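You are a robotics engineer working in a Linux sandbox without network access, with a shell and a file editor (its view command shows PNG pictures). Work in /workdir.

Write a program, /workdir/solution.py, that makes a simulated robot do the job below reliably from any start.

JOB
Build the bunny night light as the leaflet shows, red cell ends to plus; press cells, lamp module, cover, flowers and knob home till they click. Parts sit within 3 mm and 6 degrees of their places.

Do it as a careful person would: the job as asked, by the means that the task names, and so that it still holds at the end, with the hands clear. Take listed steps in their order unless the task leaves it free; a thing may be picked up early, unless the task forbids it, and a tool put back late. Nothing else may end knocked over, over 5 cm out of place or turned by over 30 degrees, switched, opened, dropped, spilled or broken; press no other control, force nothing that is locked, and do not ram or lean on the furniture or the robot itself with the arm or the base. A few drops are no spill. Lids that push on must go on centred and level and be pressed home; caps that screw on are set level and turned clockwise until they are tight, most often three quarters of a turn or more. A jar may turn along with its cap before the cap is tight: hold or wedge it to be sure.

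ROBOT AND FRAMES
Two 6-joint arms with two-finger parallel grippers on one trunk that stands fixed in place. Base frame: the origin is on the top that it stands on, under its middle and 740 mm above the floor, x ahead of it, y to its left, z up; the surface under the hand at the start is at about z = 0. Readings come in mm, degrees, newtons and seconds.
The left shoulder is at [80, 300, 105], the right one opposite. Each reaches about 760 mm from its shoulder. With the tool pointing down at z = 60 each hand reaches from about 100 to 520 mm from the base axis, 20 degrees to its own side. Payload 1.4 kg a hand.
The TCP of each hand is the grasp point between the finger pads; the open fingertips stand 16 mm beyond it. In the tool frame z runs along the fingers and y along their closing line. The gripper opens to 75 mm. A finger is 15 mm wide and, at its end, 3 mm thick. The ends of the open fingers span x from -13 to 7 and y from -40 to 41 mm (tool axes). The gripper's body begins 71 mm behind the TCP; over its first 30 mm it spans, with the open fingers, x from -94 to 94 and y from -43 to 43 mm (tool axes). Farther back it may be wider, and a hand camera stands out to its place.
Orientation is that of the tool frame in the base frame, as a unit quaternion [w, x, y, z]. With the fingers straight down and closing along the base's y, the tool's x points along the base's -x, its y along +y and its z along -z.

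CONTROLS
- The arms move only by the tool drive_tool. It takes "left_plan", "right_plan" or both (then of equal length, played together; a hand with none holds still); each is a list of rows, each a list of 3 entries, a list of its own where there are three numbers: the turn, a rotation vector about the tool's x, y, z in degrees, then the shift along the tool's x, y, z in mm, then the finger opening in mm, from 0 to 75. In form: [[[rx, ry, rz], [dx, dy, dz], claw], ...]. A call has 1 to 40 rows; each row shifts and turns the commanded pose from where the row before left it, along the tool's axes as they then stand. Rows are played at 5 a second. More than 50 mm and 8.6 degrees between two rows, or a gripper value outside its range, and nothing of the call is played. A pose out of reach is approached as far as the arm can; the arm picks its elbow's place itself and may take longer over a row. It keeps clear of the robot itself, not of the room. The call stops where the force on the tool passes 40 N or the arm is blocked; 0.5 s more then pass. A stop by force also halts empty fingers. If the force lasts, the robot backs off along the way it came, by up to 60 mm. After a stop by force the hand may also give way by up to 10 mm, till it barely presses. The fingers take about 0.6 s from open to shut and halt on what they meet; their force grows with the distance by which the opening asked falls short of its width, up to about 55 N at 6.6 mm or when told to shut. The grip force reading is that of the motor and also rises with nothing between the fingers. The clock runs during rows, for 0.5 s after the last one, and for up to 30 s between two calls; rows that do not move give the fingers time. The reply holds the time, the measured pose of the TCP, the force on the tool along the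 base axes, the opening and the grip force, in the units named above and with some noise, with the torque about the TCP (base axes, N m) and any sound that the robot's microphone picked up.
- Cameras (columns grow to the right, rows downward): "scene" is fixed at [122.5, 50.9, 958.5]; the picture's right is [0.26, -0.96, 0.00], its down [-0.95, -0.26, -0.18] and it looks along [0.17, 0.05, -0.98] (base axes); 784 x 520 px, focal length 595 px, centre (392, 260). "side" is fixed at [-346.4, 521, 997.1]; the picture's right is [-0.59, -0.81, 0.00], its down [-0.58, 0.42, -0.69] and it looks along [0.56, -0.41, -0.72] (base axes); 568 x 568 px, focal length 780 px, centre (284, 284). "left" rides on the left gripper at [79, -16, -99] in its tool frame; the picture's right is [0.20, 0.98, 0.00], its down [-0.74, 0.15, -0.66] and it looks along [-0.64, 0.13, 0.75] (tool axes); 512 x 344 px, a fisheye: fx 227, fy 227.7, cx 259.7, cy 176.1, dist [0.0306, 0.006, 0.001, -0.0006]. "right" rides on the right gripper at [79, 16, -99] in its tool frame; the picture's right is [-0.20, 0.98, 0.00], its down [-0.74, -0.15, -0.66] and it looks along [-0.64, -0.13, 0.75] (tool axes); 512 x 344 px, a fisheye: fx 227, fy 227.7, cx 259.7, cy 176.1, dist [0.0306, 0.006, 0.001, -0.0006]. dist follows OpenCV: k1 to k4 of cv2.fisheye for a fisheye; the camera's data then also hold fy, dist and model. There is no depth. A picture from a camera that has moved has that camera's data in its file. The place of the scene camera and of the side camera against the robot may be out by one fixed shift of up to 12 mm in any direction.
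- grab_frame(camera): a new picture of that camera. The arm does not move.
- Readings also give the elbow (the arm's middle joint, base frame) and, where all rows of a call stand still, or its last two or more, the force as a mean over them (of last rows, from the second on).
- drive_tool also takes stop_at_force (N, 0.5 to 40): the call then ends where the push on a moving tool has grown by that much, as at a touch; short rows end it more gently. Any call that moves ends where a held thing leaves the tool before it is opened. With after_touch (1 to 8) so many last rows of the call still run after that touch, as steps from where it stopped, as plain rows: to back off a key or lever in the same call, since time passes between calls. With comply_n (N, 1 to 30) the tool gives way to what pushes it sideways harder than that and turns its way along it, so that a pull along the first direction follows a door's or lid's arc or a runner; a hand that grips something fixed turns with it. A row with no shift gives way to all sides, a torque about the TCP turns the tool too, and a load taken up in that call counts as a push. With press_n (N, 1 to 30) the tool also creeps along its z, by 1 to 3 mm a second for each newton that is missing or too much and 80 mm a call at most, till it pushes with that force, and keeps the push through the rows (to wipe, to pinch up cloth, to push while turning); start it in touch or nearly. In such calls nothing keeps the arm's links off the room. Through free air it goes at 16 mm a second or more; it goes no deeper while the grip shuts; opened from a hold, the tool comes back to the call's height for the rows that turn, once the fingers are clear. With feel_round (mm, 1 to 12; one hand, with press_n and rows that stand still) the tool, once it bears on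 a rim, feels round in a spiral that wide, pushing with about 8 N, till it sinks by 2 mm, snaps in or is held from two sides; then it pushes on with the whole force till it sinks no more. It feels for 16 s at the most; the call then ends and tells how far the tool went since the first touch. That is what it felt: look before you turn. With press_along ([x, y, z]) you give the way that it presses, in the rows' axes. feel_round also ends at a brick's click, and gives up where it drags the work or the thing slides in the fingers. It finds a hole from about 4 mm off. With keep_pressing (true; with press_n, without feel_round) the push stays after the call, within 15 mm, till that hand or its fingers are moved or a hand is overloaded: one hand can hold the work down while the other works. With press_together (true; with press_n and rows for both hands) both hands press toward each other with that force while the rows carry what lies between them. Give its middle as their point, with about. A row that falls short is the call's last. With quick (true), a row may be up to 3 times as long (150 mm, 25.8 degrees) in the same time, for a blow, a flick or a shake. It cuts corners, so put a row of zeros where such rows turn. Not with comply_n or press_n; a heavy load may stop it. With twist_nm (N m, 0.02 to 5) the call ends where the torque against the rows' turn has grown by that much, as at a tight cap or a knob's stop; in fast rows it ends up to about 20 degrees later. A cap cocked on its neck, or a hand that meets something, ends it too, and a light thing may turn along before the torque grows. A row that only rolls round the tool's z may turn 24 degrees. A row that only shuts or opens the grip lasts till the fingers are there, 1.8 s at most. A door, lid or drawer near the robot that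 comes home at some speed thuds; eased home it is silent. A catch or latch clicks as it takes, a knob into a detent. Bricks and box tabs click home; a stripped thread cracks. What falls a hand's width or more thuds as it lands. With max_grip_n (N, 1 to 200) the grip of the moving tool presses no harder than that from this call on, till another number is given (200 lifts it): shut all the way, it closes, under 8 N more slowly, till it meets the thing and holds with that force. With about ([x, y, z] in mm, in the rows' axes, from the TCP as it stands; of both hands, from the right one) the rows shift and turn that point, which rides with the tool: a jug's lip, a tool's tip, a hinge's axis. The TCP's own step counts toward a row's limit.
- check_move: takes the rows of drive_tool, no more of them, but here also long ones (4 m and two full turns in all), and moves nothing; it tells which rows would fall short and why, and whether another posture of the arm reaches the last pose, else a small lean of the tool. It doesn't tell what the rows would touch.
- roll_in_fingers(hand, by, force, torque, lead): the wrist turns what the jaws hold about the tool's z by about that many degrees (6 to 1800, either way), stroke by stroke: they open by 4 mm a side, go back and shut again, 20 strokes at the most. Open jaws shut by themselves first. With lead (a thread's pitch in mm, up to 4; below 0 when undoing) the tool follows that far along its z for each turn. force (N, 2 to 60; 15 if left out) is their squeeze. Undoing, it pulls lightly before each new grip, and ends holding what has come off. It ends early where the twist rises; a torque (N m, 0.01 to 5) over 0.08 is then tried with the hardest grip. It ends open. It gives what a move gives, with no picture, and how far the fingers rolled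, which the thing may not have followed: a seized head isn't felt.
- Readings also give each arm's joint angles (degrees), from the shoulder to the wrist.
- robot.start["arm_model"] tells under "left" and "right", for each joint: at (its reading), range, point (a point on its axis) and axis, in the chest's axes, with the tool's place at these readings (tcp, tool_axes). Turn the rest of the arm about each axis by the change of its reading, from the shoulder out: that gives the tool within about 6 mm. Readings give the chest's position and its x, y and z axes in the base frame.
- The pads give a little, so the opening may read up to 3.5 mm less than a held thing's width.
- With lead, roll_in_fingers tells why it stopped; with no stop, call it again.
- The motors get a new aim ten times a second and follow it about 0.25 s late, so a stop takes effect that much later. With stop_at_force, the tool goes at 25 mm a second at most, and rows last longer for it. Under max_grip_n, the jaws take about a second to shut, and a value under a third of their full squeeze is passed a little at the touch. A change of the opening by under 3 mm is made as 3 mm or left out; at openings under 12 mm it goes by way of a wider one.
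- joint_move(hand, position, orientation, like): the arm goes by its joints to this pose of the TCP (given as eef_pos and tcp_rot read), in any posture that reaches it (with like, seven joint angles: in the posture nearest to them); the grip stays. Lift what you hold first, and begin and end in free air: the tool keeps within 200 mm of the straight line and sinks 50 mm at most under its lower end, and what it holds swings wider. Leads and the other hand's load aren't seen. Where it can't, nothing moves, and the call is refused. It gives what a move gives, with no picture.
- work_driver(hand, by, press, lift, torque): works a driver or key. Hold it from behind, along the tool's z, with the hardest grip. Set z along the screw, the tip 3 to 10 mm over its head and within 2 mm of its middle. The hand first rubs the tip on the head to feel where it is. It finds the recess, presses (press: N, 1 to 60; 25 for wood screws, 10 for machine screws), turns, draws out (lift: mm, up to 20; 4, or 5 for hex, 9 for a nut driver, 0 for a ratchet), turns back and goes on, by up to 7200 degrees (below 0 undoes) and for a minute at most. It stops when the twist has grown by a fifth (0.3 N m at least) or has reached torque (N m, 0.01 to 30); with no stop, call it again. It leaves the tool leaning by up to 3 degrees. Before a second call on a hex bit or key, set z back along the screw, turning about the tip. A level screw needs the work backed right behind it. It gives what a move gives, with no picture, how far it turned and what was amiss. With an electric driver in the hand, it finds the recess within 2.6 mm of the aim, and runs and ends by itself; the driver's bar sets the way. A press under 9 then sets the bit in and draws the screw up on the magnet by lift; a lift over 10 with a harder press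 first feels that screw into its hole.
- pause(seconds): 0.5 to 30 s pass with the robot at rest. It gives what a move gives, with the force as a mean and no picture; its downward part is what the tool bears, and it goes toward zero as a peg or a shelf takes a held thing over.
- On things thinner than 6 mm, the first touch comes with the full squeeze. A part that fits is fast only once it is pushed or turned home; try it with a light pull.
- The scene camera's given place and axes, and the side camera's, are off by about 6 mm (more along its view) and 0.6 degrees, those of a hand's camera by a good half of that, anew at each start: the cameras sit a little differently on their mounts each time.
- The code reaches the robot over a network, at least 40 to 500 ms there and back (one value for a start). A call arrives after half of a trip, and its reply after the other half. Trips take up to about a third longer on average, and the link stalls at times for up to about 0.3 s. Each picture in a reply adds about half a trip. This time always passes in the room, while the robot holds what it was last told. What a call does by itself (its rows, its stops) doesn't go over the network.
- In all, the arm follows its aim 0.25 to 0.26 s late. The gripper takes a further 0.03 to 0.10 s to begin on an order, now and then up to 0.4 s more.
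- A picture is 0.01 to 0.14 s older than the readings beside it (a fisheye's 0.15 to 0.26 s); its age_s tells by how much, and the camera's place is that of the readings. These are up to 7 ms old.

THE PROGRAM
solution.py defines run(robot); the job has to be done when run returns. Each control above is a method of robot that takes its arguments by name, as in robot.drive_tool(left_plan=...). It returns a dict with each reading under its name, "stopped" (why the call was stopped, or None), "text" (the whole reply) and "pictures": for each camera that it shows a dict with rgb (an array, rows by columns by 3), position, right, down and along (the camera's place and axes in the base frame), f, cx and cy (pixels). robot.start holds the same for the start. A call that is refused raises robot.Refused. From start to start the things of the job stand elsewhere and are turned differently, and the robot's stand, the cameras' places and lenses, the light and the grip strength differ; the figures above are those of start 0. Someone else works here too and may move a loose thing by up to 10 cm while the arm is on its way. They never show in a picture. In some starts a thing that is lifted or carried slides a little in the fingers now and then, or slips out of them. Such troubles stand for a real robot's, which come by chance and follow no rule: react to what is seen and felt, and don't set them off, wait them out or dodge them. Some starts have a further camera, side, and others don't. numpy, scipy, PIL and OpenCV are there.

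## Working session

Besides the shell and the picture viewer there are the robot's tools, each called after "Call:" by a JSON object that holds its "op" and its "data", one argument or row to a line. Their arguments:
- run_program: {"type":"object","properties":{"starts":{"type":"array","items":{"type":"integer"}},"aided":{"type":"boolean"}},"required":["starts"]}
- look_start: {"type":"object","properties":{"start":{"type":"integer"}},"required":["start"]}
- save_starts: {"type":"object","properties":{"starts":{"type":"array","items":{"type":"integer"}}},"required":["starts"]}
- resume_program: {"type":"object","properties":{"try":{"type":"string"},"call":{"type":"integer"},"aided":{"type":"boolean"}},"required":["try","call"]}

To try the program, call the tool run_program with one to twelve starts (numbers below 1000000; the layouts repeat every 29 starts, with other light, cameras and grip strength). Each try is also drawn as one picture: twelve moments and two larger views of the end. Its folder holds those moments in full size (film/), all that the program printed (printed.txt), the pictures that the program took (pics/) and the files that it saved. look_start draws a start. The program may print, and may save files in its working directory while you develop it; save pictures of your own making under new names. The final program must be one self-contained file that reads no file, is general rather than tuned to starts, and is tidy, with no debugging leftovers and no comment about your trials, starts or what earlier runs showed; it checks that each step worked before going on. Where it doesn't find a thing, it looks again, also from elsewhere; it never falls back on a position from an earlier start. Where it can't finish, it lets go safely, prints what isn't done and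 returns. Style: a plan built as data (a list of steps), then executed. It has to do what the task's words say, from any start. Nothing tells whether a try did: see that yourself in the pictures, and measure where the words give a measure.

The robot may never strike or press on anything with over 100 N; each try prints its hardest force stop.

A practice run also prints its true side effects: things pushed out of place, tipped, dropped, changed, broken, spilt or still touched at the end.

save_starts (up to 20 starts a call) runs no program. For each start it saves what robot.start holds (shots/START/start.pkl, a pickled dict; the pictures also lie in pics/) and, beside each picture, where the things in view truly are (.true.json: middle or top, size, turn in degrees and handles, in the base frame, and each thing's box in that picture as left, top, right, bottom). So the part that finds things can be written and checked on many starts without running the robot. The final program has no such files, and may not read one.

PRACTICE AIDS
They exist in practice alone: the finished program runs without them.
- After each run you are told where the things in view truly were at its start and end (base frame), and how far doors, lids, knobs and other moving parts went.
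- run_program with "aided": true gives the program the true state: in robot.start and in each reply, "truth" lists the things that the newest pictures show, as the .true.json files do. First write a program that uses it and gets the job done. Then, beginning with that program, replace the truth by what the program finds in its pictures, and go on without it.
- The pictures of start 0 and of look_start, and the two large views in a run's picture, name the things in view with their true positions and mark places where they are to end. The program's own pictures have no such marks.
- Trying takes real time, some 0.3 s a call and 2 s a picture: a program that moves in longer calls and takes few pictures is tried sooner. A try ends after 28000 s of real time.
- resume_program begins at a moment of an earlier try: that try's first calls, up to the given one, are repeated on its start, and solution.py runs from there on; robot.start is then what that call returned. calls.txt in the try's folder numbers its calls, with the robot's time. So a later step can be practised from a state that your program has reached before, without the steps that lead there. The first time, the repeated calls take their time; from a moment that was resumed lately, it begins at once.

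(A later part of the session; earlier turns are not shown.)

```bash
cd /workdir && cat src/h_skills.py src/i_plan.py
```

```text
# ----------------------------------------------------------------------------
# Skills.
# ----------------------------------------------------------------------------

# All that is on the table, the easiest to find first.
KIT = (TRAY, MAT, LEAFLET, BASE, COVER, CELL, CELL, LAMP, FLOWER, FLOWER, FLOWER, DIFFUSER, KNOB, BUNNY)
OUTWARD = {"left": 1, "right": -1}
LOOKOUTS = ((230, 60), (350, 60), (350, 230), (220, 200), (330, 380), (200, 400))
PRESSES = (14, 22, 30)  # N
TOUCH = 2.5  # N
SEATED = 2.0  # a part that is seen farther than this from its place is fitted anew


class Search:
    """Where to try next for a seat: at its likeliest place, given those at which the load has come down in vain."""
    PLACES = np.mgrid[-4:4.1:0.2, -4:4.1:0.2].reshape(2, -1).T

    def __init__(self, play):
        self.play, self.odds, self.bias = play, self.near((0, 0), max(1.3, 2 * play)), np.zeros(2)
        self.rounds = 4  # those that are left before the load has to be taken anew

    def near(self, place, reach):
        return np.exp(-0.5 * ((self.PLACES - place) ** 2).sum(1) / reach ** 2)

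    @property
    def aim(self):
        return self.PLACES[self.odds.argmax()] - self.bias

    def missed(self, place):
        self.bias = np.clip(self.bias + 0.35 * (place - self.aim - self.bias), -2.5, 2.5)
        self.odds = self.odds * (1 - 0.75 * self.near(place, self.play))


class Builder(Bench):
    def __init__(self, robot):
        super().__init__(robot)
        self.loose, self.random = [Thing(kind) for kind in KIT], np.random.default_rng(0)
        self.base, self.busy = self.loose[KIT.index(BASE)], self.arms["right"]
        self.search = None  # for the seat of the present load
        self.setbacks = (Setback, robot.Refused, np.linalg.LinAlgError, QhullError)

    def route(self, arm, goal):
        """Postures that lead to the goal over everything on the way."""
        way = np.linspace(arm.q, goal, int(np.abs(goal - arm.q).max() / 7) + 2)
        poses = arm.pose_at(way)
        points = apply(poses, arm.outer())
        room = Relief(self.standing).above(points, 40).min(-1)
        if self.missing():
            room = np.minimum(room, points[..., 2].min(-1) - 85)
        height = (poses[:, 2, 3] + arm.berth - room).max()
        lifts = height - poses[:, 2, 3]
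        return [arm.posture(shift(z=lift) @ T, q) if lift > 1 else q for q, T, lift in zip(way, poses, lifts)] + [goal]

    def travel(self, arm, T):
        arm.settle(T, 3, 3, self.route(arm, arm.posture(T)))

    def raised(self, arm, T):
        """T, or as far above it as the hand and its load have to be to touch nothing."""
        room = Relief(self.standing).above(apply(T, arm.outer()), 25).min()
        return shift(z=max(arm.berth - room, 0)) @ T

    def beside(self, arm, T, distance):
        """A free pose to the side of T, from which the hand's camera sees what is under T."""
        sides = [pose(s * unit(T[:3, 1] * (1, 1, 0))) @ T for s in (-distance, distance)]
        return self.raised(arm, min(sides, key=lambda T: abs(norm(T[:2, 3] - arm.chain.points[0, :2]) - 280)))

    def park(self, arm):
        """Swing an arm out of the way; with a load it stays over the table."""
        s = OUTWARD[arm.side]
        goal = arm.posture(shift(180, 500 * s, 190) @ turn(z=60 * s) @ turn(y=-20) @ DOWN)
        if arm.load:
            goal = self.route(arm, np.r_[goal[0] / 5, arm.q[1:]])[-2]
        if np.abs(goal - arm.q).max() > 8:
            arm.play(self.route(arm, goal) + [goal])

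    def employ(self, arm):
        for other in self.arms.values():
            if other is not arm:
                self.park(other)
        self.busy = arm

    def views(self):
        """Pictures of the table from ever more places."""
        for arm in self.arms.values():
            self.park(arm)
        for camera in self.cameras:
            yield self.overview(camera)
        for arm in [self.busy] if self.busy.load else self.arms.values():
            self.employ(arm)
            for x, y in LOOKOUTS:
                T = shift(x, y * OUTWARD[arm.side], 150) @ turn(y=-10) @ DOWN
                self.travel(arm, self.raised(arm, T))
                yield self.look(arm)

    def lose(self, thing):
        """The thing no longer stands where it stood."""
        self.standing.remove(thing)
        thing.astray = bool(thing.kind.pinches)

    def missing(self):
        return [thing for thing in self.loose if thing not in self.standing and thing is not self.busy.load]

    def survey(self, wanted):
        """Find what isn't known to stand anywhere, and look further till the wanted kinds are there."""
        for view in self.views():
            doubted = [thing for thing in self.standing if not (thing.sighted or thing.hidden)]
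            for thing in self.missing():
                if thing.astray:
                    self.find(thing, view)
            for thing in doubted:
                if not any(cover.covers(thing.T[:3, 3], 40) for cover in self.all(COVER) if thing is self.base):
                    self.lose(thing)
            for thing in self.missing():
                if doubted or not thing.astray:
                    self.find(thing, view)
            if all(self.all(kind) for kind in wanted):
                return
        raise Setback("the %s is nowhere to be seen" % next(kind.name for kind in wanted if not self.all(kind)))

    def watch(self, arm, thing):
        """Look, and make sure that the thing is still about where it was."""
        before, here, view = thing.T, arm.T, self.look(arm)
        if thing.hidden:
            return
        self.reconsider(thing, view)
        unseen = not thing.sighted
        if unseen:  # it may only be lost in the hand's shadow
            self.travel(arm, self.beside(arm, shift(z=25) @ here, 90))
            view = self.look(arm)
            self.reconsider(thing, view)
        if not thing.sighted:
            self.lose(thing)
            self.find(thing, view)
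        if thing not in self.standing or thing.off(before) > 20:
            raise Setback("the %s is not where it was" % thing.name)
        if unseen:
            self.travel(arm, here)

    def approach(self, arm, thing, T):
        """Go to T, and look at the thing from there."""
        self.travel(arm, T)
        self.watch(arm, thing)

    def inspect(self, thing):
        """Look at a thing from somewhere above it."""
        x, y = np.clip(thing.T[:2, 3] + self.random.uniform(-40, 40, 2), (210, -420), (380, 420))
        arm = self.arms["left" if y > 0 else "right"]
        self.employ(arm)
        self.approach(arm, thing, self.raised(arm, shift(x, y, 130) @ turn(y=-10) @ DOWN))

    def withdraw(self, arm, height):
        """Go up by this much or as far as the arm can, square to the fingers' closing line."""
        with contextlib.suppress(Stopped):
            arm.play(arm.line(pose(height * upward(arm.T)) @ arm.T, 8))

    def pick(self, part, way):
        """Pick the part up; tells whether that was done, rather than left for a new plan after a closer look."""
        arm, planned = way.arm, part.T

        def at(up):
            return pose(up * upward(part.T @ way.hold)) @ part.T @ way.hold

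        self.employ(arm)
        arm.opening, over, lag = way.opening, part.top - at(0)[2, 3] + 26, 0.0
        self.approach(arm, part, at(over))
        for up in (over, over, over, 0, 0, 0):
            if norm(gap(planned, part.T)[3:]) > 25 or (part.astray and not Planner(self, part).allows(way)):
                self.withdraw(arm, 10 + max(at(over)[2, 3] - arm.T[2, 3], 0))
                return False
            if not up:
                arm.settle(at(-lag), 0, free=False)
                self.look(arm)
                miss = gap(at(0), arm.T)
                if norm(miss[:2]) < 2 and abs(miss[2]) < 1.5:
                    break
                lag = np.clip(lag + 0.7 * miss[2], -3, 3)
            elif norm(gap(at(up), arm.T)[:3] * (1, 1, 0.5)) > 3:
                arm.settle(at(up), 2)
                self.watch(arm, part)
        arm.fingers(0, max_grip_n=part.kind.squeeze)
        self.lose(part)
        if abs(arm.width - way.pinch.width) > 3 + way.pinch.width / 15:
            raise Setback("the fingers did not close on the %s" % part.name)
        arm.load, arm.grip, self.search = part, inv(arm.T) @ part.T, Search(part.kind.play)
        arm.grip[1, 3] -= apply(arm.grip @ way.hold, PADS)[1]
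        self.withdraw(arm, 16)
        return True

    def let_go(self, arm, part, T):
        """Open the fingers and take them up and away from the part, which should stay at T."""
        arm.load = None
        self.stand(part, righted(part, T), FLAT)
        arm.fingers(min(75.0, max(arm.width + 9, 1.25 * arm.width)))
        if tilt_of(T) > 5:
            arm.play(arm.line(arm.T @ shift(z=-35), 8))
        self.withdraw(arm, part.top - arm.T[2, 3] + 26)

    def rest_on(self, arm, T):
        """Bear lightly on what holds the tool at T; gives how far above T the tool stays."""
        arm.play(list(arm.pushing(T, -TOUCH * UP) + arm.SHAKE), 10)
        return arm.T[2, 3] - T[2, 3]

    def press(self, arm, T, height):
        """Press ever harder toward T, from this far above it, till the load clicks home."""
        clicks, force = arm.clicks, TOUCH
        for limit in PRESSES:
            forces = np.linspace(force, limit, 9 if force == TOUCH else 4)[1:]
            way, force = [arm.pushing(shift(z=height * max(0, 1 - f / PRESSES[0])) @ T, -f * UP) for f in forces], limit
            try:
                arm.play(arm.trembling(way) + way[-1:] * 2, 10)
            except Stopped:
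                break
            if arm.clicks > clicks:
                break

    def hold_higher(self, arm, rise):
        """Leave the load standing in its seat for a moment, and take it again this much higher up."""
        before = arm.T
        arm.fingers(arm.width + 6)
        with contextlib.suppress(Stopped):
            arm.settle(shift(z=rise) @ before, 0.6, 2)
        arm.fingers(0)
        arm.grip = pose(apply(inv(arm.T), before[:3, 3]) * (1, 0, 1)) @ arm.grip

    def sink(self, arm, T, height):
        """Let the load down lightly toward T, from this far above it, till it is in or stops; gives where it got to."""
        aim = height
        while True:
            before, height = height, aim + self.rest_on(arm, shift(z=aim) @ T)
            if height < arm.load.kind.sunk or height > before - 1.5:
                return height
            aim = max(height - 2, 0)

    def edge_in(self, arm, T):
        """Dip the low edge of the tilted load into its seat, slide it up to the far wall, and right it there.

        Gives the pose, near T, that the seat has led the tool over."""
        kind = arm.load.kind
        top = shift(z=kind.entry) @ T
        foot = (top @ arm.grip)[:3, 3]

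        def leaning(way, tilt, ahead, up):
            return pose(foot + ahead * way + up * UP, rot(np.cross(UP, way) * tilt)) @ pose(-foot) @ top

        ways = [rot((0, 0, angle))[0] for angle in range(0, 360, 45)]
        tilted = np.array([leaning(way, kind.dip, 0, 0) for way in ways])
        way = ways[Relief(self.standing).strain(arm, tilted, 5, 4 * self.random.random(len(ways))).argmin()]
        # tilt, mm ahead, mm up, N ahead, N down
        stages = np.array([(kind.dip, -2.5, 5, 0, 0), (kind.dip, -2.5, 0, 0, 1),
                           (kind.dip, 2, -2, 1.5, 2), (0, 2, -5, 1.5, 2)])
        arm.settle(leaning(way, *stages[0, :3]), 0.8, 2)
        for first, last, rows in zip(stages, stages[1:], (6, 10, 12)):
            arm.play(arm.trembling([arm.pushing(leaning(way, *stage[:3]), stage[3] * way - stage[4] * UP)
                                    for stage in np.linspace(first, last, rows)]), 10)
        return pose(gap(T, arm.T)[:3] * (1, 1, 0) - 1.7 * way) @ T

    def feel_in(self, arm, T):
        """Try the load at some places about T; tells whether it went in."""
        kind, search = arm.load.kind, self.search
        height, caught = kind.entry, False  # caught: it has stopped part of the way in, and is rocked to all sides
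        for count in itertools.count(1):
            place = shift(*rot((0, 0, 137.5 * count))[0] * count ** 0.5 if caught else search.aim) @ T
            if kind.dip and not caught:
                place = self.edge_in(arm, place)
                height = gap(T, arm.T)[2]
            else:
                above = shift(z=height + (2 if caught else 3)) @ place
                arm.settle(above, 0.6, 2, arm.trembling(arm.line(above, 3)), free=not caught)
            height = self.sink(arm, place, height)
            if not caught and height > kind.entry - 3:
                search.missed(gap(T, arm.T)[:2])
            caught = height < kind.entry - 3
            if height < kind.sunk or (count >= 8 and height < kind.entry - 7):
                return True
            if count >= (15 if caught else 5):
                return False
            height = height if caught else max(height, kind.entry)

    def over_seat(self, arm, seat, up):
        """The tool's pose with the load this far above its seat on the base."""
        return shift(z=up) @ self.base.T @ seat @ inv(arm.grip)

    def push_home(self, arm, seat, clicks):
        """Take the load, which has found its way in, down its seat; tells whether it got home.

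        `clicks` is how many had been heard before it met the seat."""
        kind, at = arm.load.kind, functools.partial(self.over_seat, arm, seat)
        x, y, height = gap(at(0), arm.T)[:3]
        aside = shift(x / 2, y / 2)
        if kind.clicks and arm.clicks == clicks:
            self.press(arm, aside @ at(0), height)
        height = self.rest_on(arm, aside @ at(0))
        fingertips = apply(inv(arm.grip), (0, 0, 16))[2]
        if kind is CELL and arm.clicks == clicks and fingertips < 1.5:  # they meet the holder before the cell is home
            self.hold_higher(arm, 4 - fingertips)
            self.press(arm, aside @ at(0), max(height, 0))
            self.rest_on(arm, aside @ at(0))
        if kind.loose and abs(height) < 3:
            arm.settle(at(height + 2), 0.5)
            arm.settle(at(height - 2.5), 0, free=False)
        return arm.clicks > clicks if kind.clicks else height > -3

    def insert(self, arm, seat):
        """Bring the load home in its seat on the base."""
        kind, planned, at = arm.load.kind, arm.grip, functools.partial(self.over_seat, arm, seat)
        if kind is COVER:  # from above its place, it hides the base
            self.approach(arm, self.base, self.beside(arm, at(kind.clear + 8), 100))
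        self.approach(arm, self.base, at(kind.clear + 8))
        if norm(gap(planned, arm.grip)[3:]) > 10:
            raise Setback("the %s has turned in the fingers" % kind.name)
        while True:
            for _ in range(3):
                if norm(gap(at(kind.clear), arm.T)[:3] * (1, 1, 0.5)) > 1:
                    arm.settle(at(kind.clear), 0.7)
                    self.watch(arm, self.base)
            clicks, self.search.rounds = arm.clicks, self.search.rounds - 1
            if self.feel_in(arm, at(0)) and self.push_home(arm, seat, clicks):
                return
            arm.play(arm.trembling([arm.q] + arm.line(at(kind.clear + 4), 4)), 10)
            if self.search.rounds <= 0:
                raise Setback("the %s would not go home" % kind.name)

    def set_down(self, arm, spot):
        """Stand the load on a free spot."""
        def at(up):
            return shift(z=up) @ spot @ inv(arm.grip)

        if spot is None:
            raise Setback("there is no room to set the %s down" % arm.load.name)
        self.travel(arm, at(20))
        self.look(arm)
        arm.settle(at(4), 2)
        self.rest_on(arm, at(0))
        self.let_go(arm, arm.load, spot)

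    def fetch(self, step, whim):
        """Have a part for this step in a hand that can seat it; gives the turn with which it will go in."""
        for _ in range(8):
            arm = self.busy
            wanted = [BASE] if arm.load else [BASE, step.kind]
            if any(thing.kind in wanted for thing in self.missing()):
                self.survey(wanted)
            goal = self.base.T @ step.seat
            if arm.load:
                planner = Planner(self, arm.load, whim)
                way = planner.onward(arm, goal)
                spot = planner.lay_by(arm) if self.search.rounds <= 0 or way.effort == np.inf else None
                if spot is None and way.effort < np.inf:
                    return way.spin
                self.set_down(arm, spot)
                continue
            parts = [part for part in self.all(step.kind) if part.astray] or self.all(step.kind)
            way, part = min(((Planner(self, part, whim).best(part.T, goal), part) for part in parts),
                            key=lambda choice: choice[0].effort)
            direct = way.effort + 60 * (fallen(part.T) and not part.kind.pegged)
            effort, spot, first_leg = Planner(self, part, whim).detour(goal) if direct > 55 else (np.inf, None, None)
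            if effort + 15 < direct:
                if self.pick(part, first_leg):
                    self.search.rounds = 0
                    self.set_down(first_leg.arm, spot @ first_leg.spin)
            elif direct < np.inf:
                if self.pick(part, way):
                    return way.spin
            else:
                self.inspect(part)
                break
        raise Setback("neither arm can bring the %s to its place" % step.kind.name)

    def check_seated(self, arm, part, seat):
        """Make sure by looking that a part which has been let go sits in its place."""
        self.look(arm)
        if not part.sighted or part.off(self.base.T @ seat) > SEATED:
            self.watch(arm, part)
        if part.off(self.base.T @ seat) > SEATED:
            raise Setback("the %s does not sit in its place" % part.name)

    def fit_part(self, step, whim):
        """One attempt at a step; once its part is home, that part belongs to the base."""
        if step.kind is COVER and not self.busy.load:  # it sweeps a wide path, into which something may have been moved
            self.survey([BASE, COVER])
        seat = step.seat @ self.fetch(step, whim)
        arm, part, clicks = self.busy, self.busy.load, self.busy.clicks
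        try:
            self.insert(arm, seat)
        except Setback:
            if not step.kind.clicks or arm.clicks == clicks:
                raise
        self.let_go(arm, part, self.base.T @ seat)
        if not step.kind.clicks:
            self.check_seated(arm, part, seat)
        self.standing.remove(part)
        self.loose.remove(part)
        self.base.add(part.solids, seat)
        self.base.parts.append((part, seat))
        self.base.deck += DECK * (step.kind is COVER)

    def recover(self):
        """Get the working hand into free air."""
        arm = self.busy
        if arm.load:
            self.search.rounds -= 1
        else:
            arm.fingers(min(75.0, max(arm.width + 9, arm.opening)))
        self.withdraw(arm, 25)

    def perform(self, step):
        """Carry out one step of the plan; tells whether it was done."""
        for attempt in range(ATTEMPTS):
            try:
                if attempt:
                    self.recover()
                self.fit_part(step, 4.0 * min(attempt, 3))
                return True
            except self.setbacks as setback:
                print("%s: %s" % (step.name, setback))
        return False

    def finish(self):
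        """Put down what is still held, and take the hands out of the way."""
        arm = self.busy
        for _ in range(4):
            try:
                if arm.load:
                    self.recover()
                    self.set_down(arm, Planner(self, arm.load, 10).lay_by(arm))
                for other in self.arms.values():
                    self.park(other)
                return
            except self.setbacks as setback:
                print("clearing up: %s" % setback)


# ----------------------------------------------------------------------------
# The plan: the leaflet's steps, each with its part and that part's pose in the base's frame.
# ----------------------------------------------------------------------------

@dataclass
class Step:
    name: str
    kind: Kind
    seat: np.ndarray


ATTEMPTS = 14
PLAN = [
    Step("first cell", CELL, shift(0, HOLDERS[0], PLATE + 4)),
    Step("second cell", CELL, shift(0, HOLDERS[1], PLATE + 4)),
    Step("lamp module", LAMP, shift(z=PLATE + 9.5)),
    Step("cover", COVER, shift(z=PLATE)),
    Step("first flower", FLOWER, shift(*FLOWER_HOLES[0], PLATE + DECK)),
    Step("second flower", FLOWER, shift(*FLOWER_HOLES[1], PLATE + DECK)),
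    Step("third flower", FLOWER, shift(*FLOWER_HOLES[2], PLATE + DECK)),
    Step("knob", KNOB, shift(*SHAFT, PLATE + DECK + 1)),
    Step("diffuser", DIFFUSER, shift(z=PLATE + DECK)),
    Step("bunny", BUNNY, shift(z=PLATE + NECK)),
]


def run(robot):
    builder = Builder(robot)
    done = list(itertools.takewhile(builder.perform, PLAN))
    builder.finish()
    if len(done) < len(PLAN):
        print("Not done: " + ", ".join(step.name for step in PLAN[len(done):]))
    else:
        print("The night light is built.")
```

```bash
cd /workdir && cat src/e_arm.py src/g_ways.py
```

```text
# ----------------------------------------------------------------------------
# Arms. Poses given to and by an arm are true ones; postures are as the motors read them.
# ----------------------------------------------------------------------------

PADS = (0, 0, 10)  # about where the fingers hold a thing
PALM = np.vstack([box(np.linspace(-94, 8, 6), np.linspace(-62, 62, 7), (-71, -110)),
                  box((-94, -75), np.linspace(-60, 60, 7), (-51,))])


@functools.lru_cache
def finger_points(opening):
    """Points all along the edges of the fingers."""
    ends = Shape(finger_solids(opening)).ends
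    return np.unique(np.linspace(ends[:, 0], ends[:, 1], 9).reshape(-1, 3).round(1), axis=0)


class Setback(Exception):
    """A step did not work out this time."""


class Stopped(Setback):
    """A move was cut short."""


class Offsets:
    """Six numbers by which readings are off."""

    def __init__(self, belief, spread):
        self.value = np.zeros(6)
        belief.loosen(self, spread)

    def correct(self, d):
        self.value = self.value + d


class Arm:
    SLACK = np.array([0.3, 0.85, -0.65, 0.5, 0.4, 0.4])  # degrees by which friction lets each joint lag
    SHAKE = np.outer([1.6, -1.45, 1.3, -1.15, 1.0, -0.85, 0.7, -0.5, 0.0], SLACK)  # a dying shake
    STIFFNESS = np.array([1.4, 1.4, 1.4, 0.175, 0.175, 0.175])  # N m for each degree of lag
    DRIFT = np.array([0.8, 0.8, 1.3, 0.25, 0.25, 0.2])  # the part of the tool's error that changes with the posture

    def __init__(self, robot, side, belief):
        self.robot, self.side, self.belief = robot, side, belief
        self.chain = Chain(robot.start, side)
        self.offsets = Offsets(belief, [0.4, 0.45, 0.3, 3.0, 1.8, 2.6])
        self.sag, self.drift = Offsets(belief, [1.5, 1.5, 1.2, 0.3, 0.35, 0.3]), Offsets(belief, self.DRIFT)
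        self.sag.correct([0, 0, 0, 0, -0.8, 0])
        self.start_slopes = self.chain.forward(self.chain.home)[1] * np.c_[[1, 1, 1, 0, 0, 0]]
        self.q, self.clicks = self.chain.home, 0
        self.load, self.grip = None, None  # the thing that it holds, and that thing's pose in the tool's frame
        self.note(robot.start)
        self.aim, self.opening = self.read, 75.0
        self.mount, self.calibrated = inv(self.read) @ View(robot.start["pictures"][side]).T, False
        lens = box((-15, 15), (-15, 15), (-15, 15)) + self.mount[:3, 3] - 10 * self.mount[:3, 2]
        self.palm = np.vstack([PALM, lens, lens - (35, 0, 5)])  # with the camera and its stalk

    def hear(self, reply):
        self.clicks += any(sound in reply["text"] for sound in ("snap", "click"))

    def note(self, reply):
        """Take in the readings of a reply."""
        before = self.q
        self.read = pose(reply[self.side + "_eef_pos"], from_quaternion(reply[self.side + "_tcp_rot"]))
        self.q = self.chain.nearest(self.read, np.array(reply[self.side + "_joint angles"])[JOINTS], -5)
        self.width = reply[self.side + "_opening"]
        self.hear(reply)
        keep = np.exp(-(np.abs(self.q - before).max() + 0.3) / 40)
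        self.drift.value = self.drift.value * keep
        self.belief.loosen(self.drift, self.DRIFT * np.sqrt(1 - keep ** 2), keep)

    @property
    def bias(self):
        """The tool's error beside the joints' offsets; the readings are zeroed in the starting posture."""
        return self.sag.value + self.drift.value - self.start_slopes @ self.offsets.value

    def pose_at(self, q):
        return nudge(self.chain.forward(q + self.offsets.value)[0], self.bias)

    @property
    def T(self):
        return self.pose_at(self.q)

    def exact(self, T, near=None):
        """The postures for these tool poses, whatever the joints' ranges."""
        near = self.chain.roughly(T) if near is None else near
        return self.chain.inverse(nudge(T, -self.bias), near + self.offsets.value) - self.offsets.value

    def posture(self, T, near=None):
        """The posture that brings the tool to T, or as near to it as the joints allow."""
        q = self.exact(T, near)
        if self.chain.margin(q) < 3:
            q = np.where(np.isnan(q), self.chain.roughly(T), q) if near is None else near
            for _ in range(3):
                q = self.chain.nearest(nudge(self.chain.forward(q)[0], gap(self.pose_at(q), T)), q)
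        return q

    def hull(self):
        """Rough solids of the whole arm."""
        T, joints, _ = self.chain.frames(self.q)
        cube = box((-42, 42), (-42, 42), (-42, 42))
        ends = [joints[0] * (1, 1, 0), *joints[1:4], apply(T, (0, 0, -110))]
        hand = box((-94, 100), (-65, 65), (-70, -130)), box((-50, 6), (-60, 60), (16, -70))
        return [np.vstack([a + cube, b + cube]) for a, b in zip(ends, ends[1:])] + [apply(T, points) for points in hand]

    def view(self, picture=None):
        """A picture of the hand camera, with the fingers screened off."""
        if picture is None:
            reply = self.robot.grab_frame(camera=self.side)
            self.hear(reply)
            picture = reply["pictures"][self.side]
        if not self.calibrated and not self.load:
            self.find_fingers(picture)
        view = View(picture)
        view.T = view.prior = self.T @ self.mount
        hand = [points for points, _ in finger_solids(self.width)] + [box((-70, 6), (-65, 65), (-45, -100))]
        view.screens = [(Shape([(points, None) for points in hand]), inv(self.mount))]
        T, J = self.chain.forward(self.q + self.offsets.value)
        to_lens = lever(T[:3, :3] @ self.mount[:3, 3])
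        view.terms = {self.offsets: to_lens @ (J - self.start_slopes), self.sag: to_lens, self.drift: to_lens}
        self.belief.loosen(self.drift, [0.2, 0.2, 0.2, 0.08, 0.08, 0.08])
        return view

    def find_fingers(self, picture):
        """Work out from the empty fingers in a picture how the camera sits on the hand."""
        view, fingers = View(picture), Body(Shape(finger_solids(self.width), plain=True), DOWN)
        view.T = view.prior = DOWN @ self.mount
        axes = np.kron(np.eye(2), view.T[:3, :3])
        spread = axes @ np.diag([2.0, 2.0, 6.0, 0.35, 0.35, 0.35]) ** 2 @ axes.T
        view.T = nudge(view.T, -likeliest([Edges(view, fingers, [fingers])], spread, view.T[:3, 3], 5000))
        fit(view, [fingers], [fingers], [view], spread, (4, 4, 3, 2, 2, 1.5, 1.5))
        if fingers.seen > 0.62:
            self.mount, self.calibrated = inv(DOWN) @ view.T, True

    def drive(self, poses, **options):
        """Command these poses as the motors read them; raises a Setback where that is cut short or the load is lost."""
        moves = [inv(a) @ b for a, b in zip([self.aim] + poses, poses)]
        rows = [[rotvec(D).tolist(), D[:3, 3].tolist(), float(self.opening)] for D in moves]
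        reply = self.robot.drive_tool(**{self.side + "_plan": rows}, **options)
        self.note(reply)
        self.aim = self.read if reply["stopped"] or "out of reach" in reply["text"] else poses[-1]
        if self.load and not self.opening and ("left the tool" in reply["text"] or self.width < 5):
            name, self.load = self.load.name, None
            raise Setback("the %s slipped out of the fingers" % name)
        if self.aim is self.read:
            raise Stopped("the %s arm fell short (%s)" % (self.side, reply["stopped"] or "out of reach"))

    def play(self, postures, step=40.0):
        """Command these postures, one after another, in rows of at most `step` mm."""
        poses, last = [self.aim], self.chain.nearest(self.aim, self.q, -5)
        step = min(step, 22.0) if self.load else step
        for q in postures:
            for count in itertools.count(int(np.abs(q - last).max() / 12) + 1):
                way = self.chain.forward(np.linspace(last, q, count + 1))[0]
                if all(norm(d[:3]) < step and norm(d[3:]) < 8 for d in map(gap, way, way[1:])):
                    break
            poses, last = poses + list(way[1:]), q
        for k in range(1, len(poses), 40):
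            self.drive(poses[k:k + 40])

    def fingers(self, opening, **options):
        self.opening = opening
        self.drive([self.aim] * 2, **options)

    def line(self, T, step=12.0):
        """Postures along the straight way from the tool's present pose to T."""
        start, way = self.T, [self.q]
        d = gap(start, T)
        n = int(max(norm(d[:3]) / step, norm(d[3:]) / 5)) + 1
        for k in range(n):
            way.append(self.posture(nudge(start, d * (k + 1) / n), way[-1]))
        return way[1:]

    def trembling(self, postures):
        """The same way with a tremble on it, which keeps friction from pulling the tool aside."""
        return [q + (-1) ** k * 1.1 * self.SLACK for k, q in enumerate(postures)]

    def settle(self, T, within, tries=3, way=None, free=True):
        """Come to rest at T: a dying shake leaves each joint in the middle of its slack.

        Only where the tool is sure to be free does the miss that remains tell how the arm sags."""
        way = way or self.line(T)
        q = self.posture(T, way[-1])
        for _ in range(tries):
            self.play(way + list(q + self.SHAKE))
            way, self.aim = [], nudge(self.aim, 0.5 * free * gap(self.aim, self.read))
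            if not free or norm(gap(self.pose_at(q), self.T)[:3] * (1, 1, 0.4)) < within:
                break

    def pushing(self, T, force):
        """The posture to command so that the soft joints, with the tool held at T, push with this force."""
        q = self.posture(T, self.q)
        J = self.chain.forward(q + self.offsets.value)[1]
        return q + np.degrees(force @ J[:3]) / 1000 / self.STIFFNESS

    @property
    def berth(self):
        """The room to keep under the hand and its load: the arm sags, and a wide load dips where the wrist leans."""
        return 20 + (0.15 * self.load.radius if self.load else 0)

    def outer(self):
        """Points all round the hand and its load, in the tool's frame."""
        points = [self.palm, finger_points(75.0)]
        if self.load:
            points.append(apply(self.grip, box(*np.linspace(self.load.outer.min(0), self.load.outer.max(0), 5).T)))
        return np.vstack(points)


# ----------------------------------------------------------------------------
# Planning: which arm takes a thing, and how it holds it.
# ----------------------------------------------------------------------------

LEANS = ((0, 10, -10), (20, 30, -20), (40, 50, -30, -40), (45, 55, 60, -45, -50, -60))  # the easy ones first
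SLANTS = (*range(30, 61, 3), *range(-30, -61, -3))  # with these, a thing can be held both lying and standing
TIPS = [turn(x=tilt) for tilt in (18, -18, 24, -24)]  # from these, a thing tips onto its foot by itself
FIXTURES = Shape([(rod(52, 0, 45), None), (rod(30, 0, 400), None)]  # the camera's post
                 + [(rod(38, 0, 135, 62, y), None) for y in (300, -300)])  # and the shoulders


class Relief:
    """A map of the heights of all that stands on the table."""
    CELL = 1.5

    def __init__(self, things):
        grid = np.dstack(np.mgrid[AREA[0, 0]:AREA[1, 0]:self.CELL, AREA[0, 1]:AREA[1, 1]:self.CELL])
        self.heights, self.widened = np.zeros(grid.shape[:2], np.float32), {}
        for shape, T in [(FIXTURES, np.eye(4))] + [(thing.shape, thing.T) for thing in things]:
            points = apply(T, shape.points)[:, :2]
            near = ((grid >= points.min(0)) & (grid <= points.max(0))).all(-1)
            self.heights[near] = np.maximum(self.heights[near], shape.from_above(T, grid[near])[0])

    def above(self, points, margin):
        """How high these points lie over the highest ground within the margin."""
        if margin not in self.widened:
            self.widened[margin] = cv2.dilate(self.heights, disc(round(margin / self.CELL)))
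        cells = (points[..., 1::-1] - AREA[0, ::-1]) / self.CELL
        return points[..., 2] - sample(self.widened[margin], cells, cv2.INTER_NEAREST)[..., 0]

    def cramp(self, T, opening):
        """How cramped the fingers are with the tool at each of these poses; inf where they have no room."""
        room, beside = (self.above(apply(T, finger_points(opening)), margin).min(-1) for margin in (1.5, 4.5))
        return np.where(room > 1, 12 * (beside < 0) + 2 * np.maximum(3 - room, 0), np.inf)

    def strain(self, arm, T, lift, effort):
        """Adds to each effort how hard it is to have the tool at that pose and to lift it; inf where it can't."""
        free = (effort < np.inf) & (self.above(apply(T, arm.palm), 12).min(-1) > 3) & (T[..., 2, 2] < -0.3)
        effort, T = np.where(free, effort, np.inf), T[free]
        if free.any():
            low = arm.exact(T)
            margins = arm.chain.margin(low), arm.chain.margin(arm.exact(shift(z=lift) @ T, np.nan_to_num(low)))
            total = (0.5 * np.degrees(np.arccos(np.clip(-T[:, 2, 2], -1, 1)))
                     + 0.4 * np.maximum(15 - margins[0], 0) + np.maximum(6 - margins[1], 0)
                     + np.maximum(low[:, 2] - 140, 0) + np.maximum(70 - low[:, 2], 0) ** 2 / 25)
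            joints = arm.chain.frames(np.nan_to_num(low))[1]
            links = np.linspace(joints[:, 2:-1], joints[:, 3:], 6)
            upper = np.linspace(joints[:, 1:2], joints[:, 2:3], 10)
            palm, other_shoulder = apply(T, arm.palm), arm.chain.points[0, :2] * (1, -1)
            clear = ((self.above(links, 35).min((0, 2)) > 50) & (np.linalg.norm(palm - upper, axis=-1).min((0, 2)) > 52)
                     & (np.linalg.norm(links[..., :2], axis=-1).min((0, 2)) > 95)
                     & (np.linalg.norm(links[..., :2] - other_shoulder, axis=-1).min((0, 2)) > 170)
                     & (np.linalg.norm(palm[..., :2] - other_shoulder, axis=-1).min(1) > 125))
            effort[free] += np.where((margins[0] > 4) & (margins[1] > -4) & clear, total, np.inf)
        return effort


@dataclass
class Way:
    """One way to take a thing somewhere."""
    effort: float
    arm: Arm = None
    pinch: Pinch = None
    opening: float = None
    hold: np.ndarray = None  # the tool's pose in the thing's frame
    spin: np.ndarray = None  # the turn with which the thing goes into its place


def righted(thing, T):
    """The pose that a thing takes when it is let go at T."""
    ups = np.vstack([(rest @ thing.kind.spins)[:, 2, :3] for rest in thing.rests()]) @ T[:3, :3].T
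    up = ups[ups[:, 2].argmax()]
    edge = min(apply(T, thing.outer), key=lambda point: point[2])
    return pose(edge, rot(unit(np.cross(up, UP)) * np.degrees(np.arccos(min(up[2], 1))))) @ pose(-edge) @ T


class Planner:
    """Finds ways to move one thing. `whim` is the size of a random part of each effort, so that new attempts differ."""

    def __init__(self, bench, thing, whim=0.0):
        self.bench, self.thing, self.kind, self.random, self.whim = bench, thing, thing.kind, bench.random, whim
        self.before = Relief(bench.standing)
        self.after = Relief([other for other in bench.standing if other is not thing])

    def ways(self, arm, pinch, start, goal, holds, favours):
        """The best of these holds for taking the thing from `start` to `goal`; either may be left open."""
        effort, cramps = favours + self.whim * self.random.random(len(holds)), np.zeros((1, len(holds)))
        if start is not None:
            relief = self.before if start is self.thing.T else self.after
            cramps = np.array([relief.cramp(start @ holds, opening) + 6 * k
                               for k, opening in enumerate(pinch.openings)])
            effort = relief.strain(arm, start @ holds, 20, effort + cramps.min(0))
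        good = effort < np.inf
        if not good.any():
            return Way(np.inf)
        holds, effort, openings = holds[good], effort[good, None], np.array(pinch.openings)[cramps.argmin(0)[good]]
        if goal is not None:
            ends = goal @ self.kind.spins @ holds[:, None]
            effort = self.after.strain(arm, ends, self.kind.clear, effort + self.after.cramp(ends, pinch.openings[1]))
        effort += self.whim * self.random.random(effort.shape)
        i, j = np.unravel_index(effort.argmin(), effort.shape)
        return Way(effort[i, j], arm, pinch, openings[i], holds[i], self.kind.spins[j])

    def onward(self, arm, goal):
        """The easiest way to take the thing to a pose as the arm holds it now."""
        return self.ways(arm, Pinch(PADS, round(arm.width)), None, goal, inv(arm.grip)[None], 0)

    def best(self, start, goal, batches=None, makeshifts=False):
        """The easiest way to take the thing from one pose to another, with either arm."""
        way = Way(np.inf)
        for leans in batches or ([{*SLANTS, *range(-180, 180, 10)}] if fallen(start) else LEANS):
            for pinch in (pinch for pinch in self.kind.pinches if makeshifts or not pinch.makeshift):
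                options = list(itertools.product(pinch.rises, pinch.sides, leans))
                holds = np.array([pinch.hold(*option) for option in options])
                favours = 2.0 * np.array(options)[:, 0] + 8 * (pinch is not self.kind.pinches[0])
                for arm in self.bench.arms.values():
                    other = self.ways(arm, pinch, start, goal, holds, favours + 4 * (arm is not self.bench.busy))
                    way = min(way, other, key=lambda way: way.effort)
            if way.effort < 25 + self.whim:
                break
        return way

    def clearings(self, tilts):
        """Random poses, each with one of these tilts, at which the thing can be left on the table or on a board."""
        for _ in range(int(25 * self.thing.radius) + 500):
            T = shift(*self.random.uniform((210, -380), (450, 380))) @ turn(z=self.random.uniform(0, 360))
            level, tilt = float(self.bench.levels(T[:3, 3])), tilts[self.random.integers(len(tilts))]
            tilted = apply(tilt, self.thing.outer)
            under = apply(shift(z=level) @ T, np.linspace(0, np.vstack([self.thing.outer, tilted]) * (1, 1, 0), 6))
            if (level <= BOARD and self.after.above(under, 15).min() > -1.5 and self.after.above(under, 0).max() < 1.5
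                    and not any(tray.covers(under).any() for tray in self.bench.all(TRAY))):  # it is full of holes
                yield shift(z=level - tilted[:, 2].min()) @ T @ tilt

    def lay_by(self, arm):
        """A spot on or just over which the arm can leave the thing, if there is one."""
        lying = [[rest] for rest in self.thing.rests() if 35 < tilt_of(rest) < 135]
        for drop, tilts in itertools.product((0, 8), lying if self.kind.pegged else [[np.eye(4)], TIPS] + lying):
            for spot in self.clearings(tilts):
                way = self.onward(arm, shift(z=drop) @ spot)
                if way.effort < np.inf:
                    return shift(z=drop) @ spot @ way.spin
        return None

    def allows(self, way):
        """Whether the thing can still be picked up in this way."""
        T = self.thing.T @ way.hold[None]
        cramp = self.before.cramp(shift(z=2) @ T, way.opening)
        return self.before.strain(way.arm, shift(z=1) @ T, 20, cramp)[0] < np.inf

    def stopover(self, tilts, drop, goal, batches):
        """The whole effort of setting the thing down on its way to the goal, the spot for that, and the way there."""
        thing, choices = self.thing, []
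        for spot in itertools.islice(self.clearings(tilts), 400 if self.kind.pegged else 120):
            onward = self.best(righted(thing, spot), goal, batches, makeshifts=goal is None)
            if onward.effort < np.inf:
                spot = shift(z=drop) @ spot
                way = self.best(thing.T, spot, makeshifts=True)
                if way.effort < np.inf:
                    far = norm(spot[:3, 3] - thing.T[:3, 3]) / 40
                    choices.append((way.effort + onward.effort + far + min(tilt_of(spot), 30), spot, way))
            if len(choices) >= 6:
                break
        return min(choices, key=lambda choice: choice[0], default=(np.inf, None, None))

    def detour(self, goal):
        """A stopover on the thing's foot; or else, for a fallen thing, one where it lies more handily."""
        T, options = self.thing.T, []
        if not self.kind.pegged and tilt_of(T) < 135:
            options.append((TIPS if fallen(T) else [np.eye(4)], 0, goal, LEANS[:2]))
        if fallen(T):
            same = max(self.thing.rests(), key=lambda rest: ((rest @ self.kind.spins)[:, 2, :3] @ T[2, :3]).max())
            sides = [[same] * (tilt_of(same) < 135), [turn(x=tilt) @ turn(z=roll) for tilt, roll in self.kind.topples]]
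            options += [(tilts, drop, goal if self.kind.pegged else None, [SLANTS])
                        for drop in (0, 8) for tilts in sides if tilts]
            options.append(([same], 0, None, [SLANTS]))
        if self.best(T, None, makeshifts=True).effort < np.inf:
            for option in options:
                choice = self.stopover(*option)
                if choice[0] < np.inf:
                    return choice
        return np.inf, None, None
```

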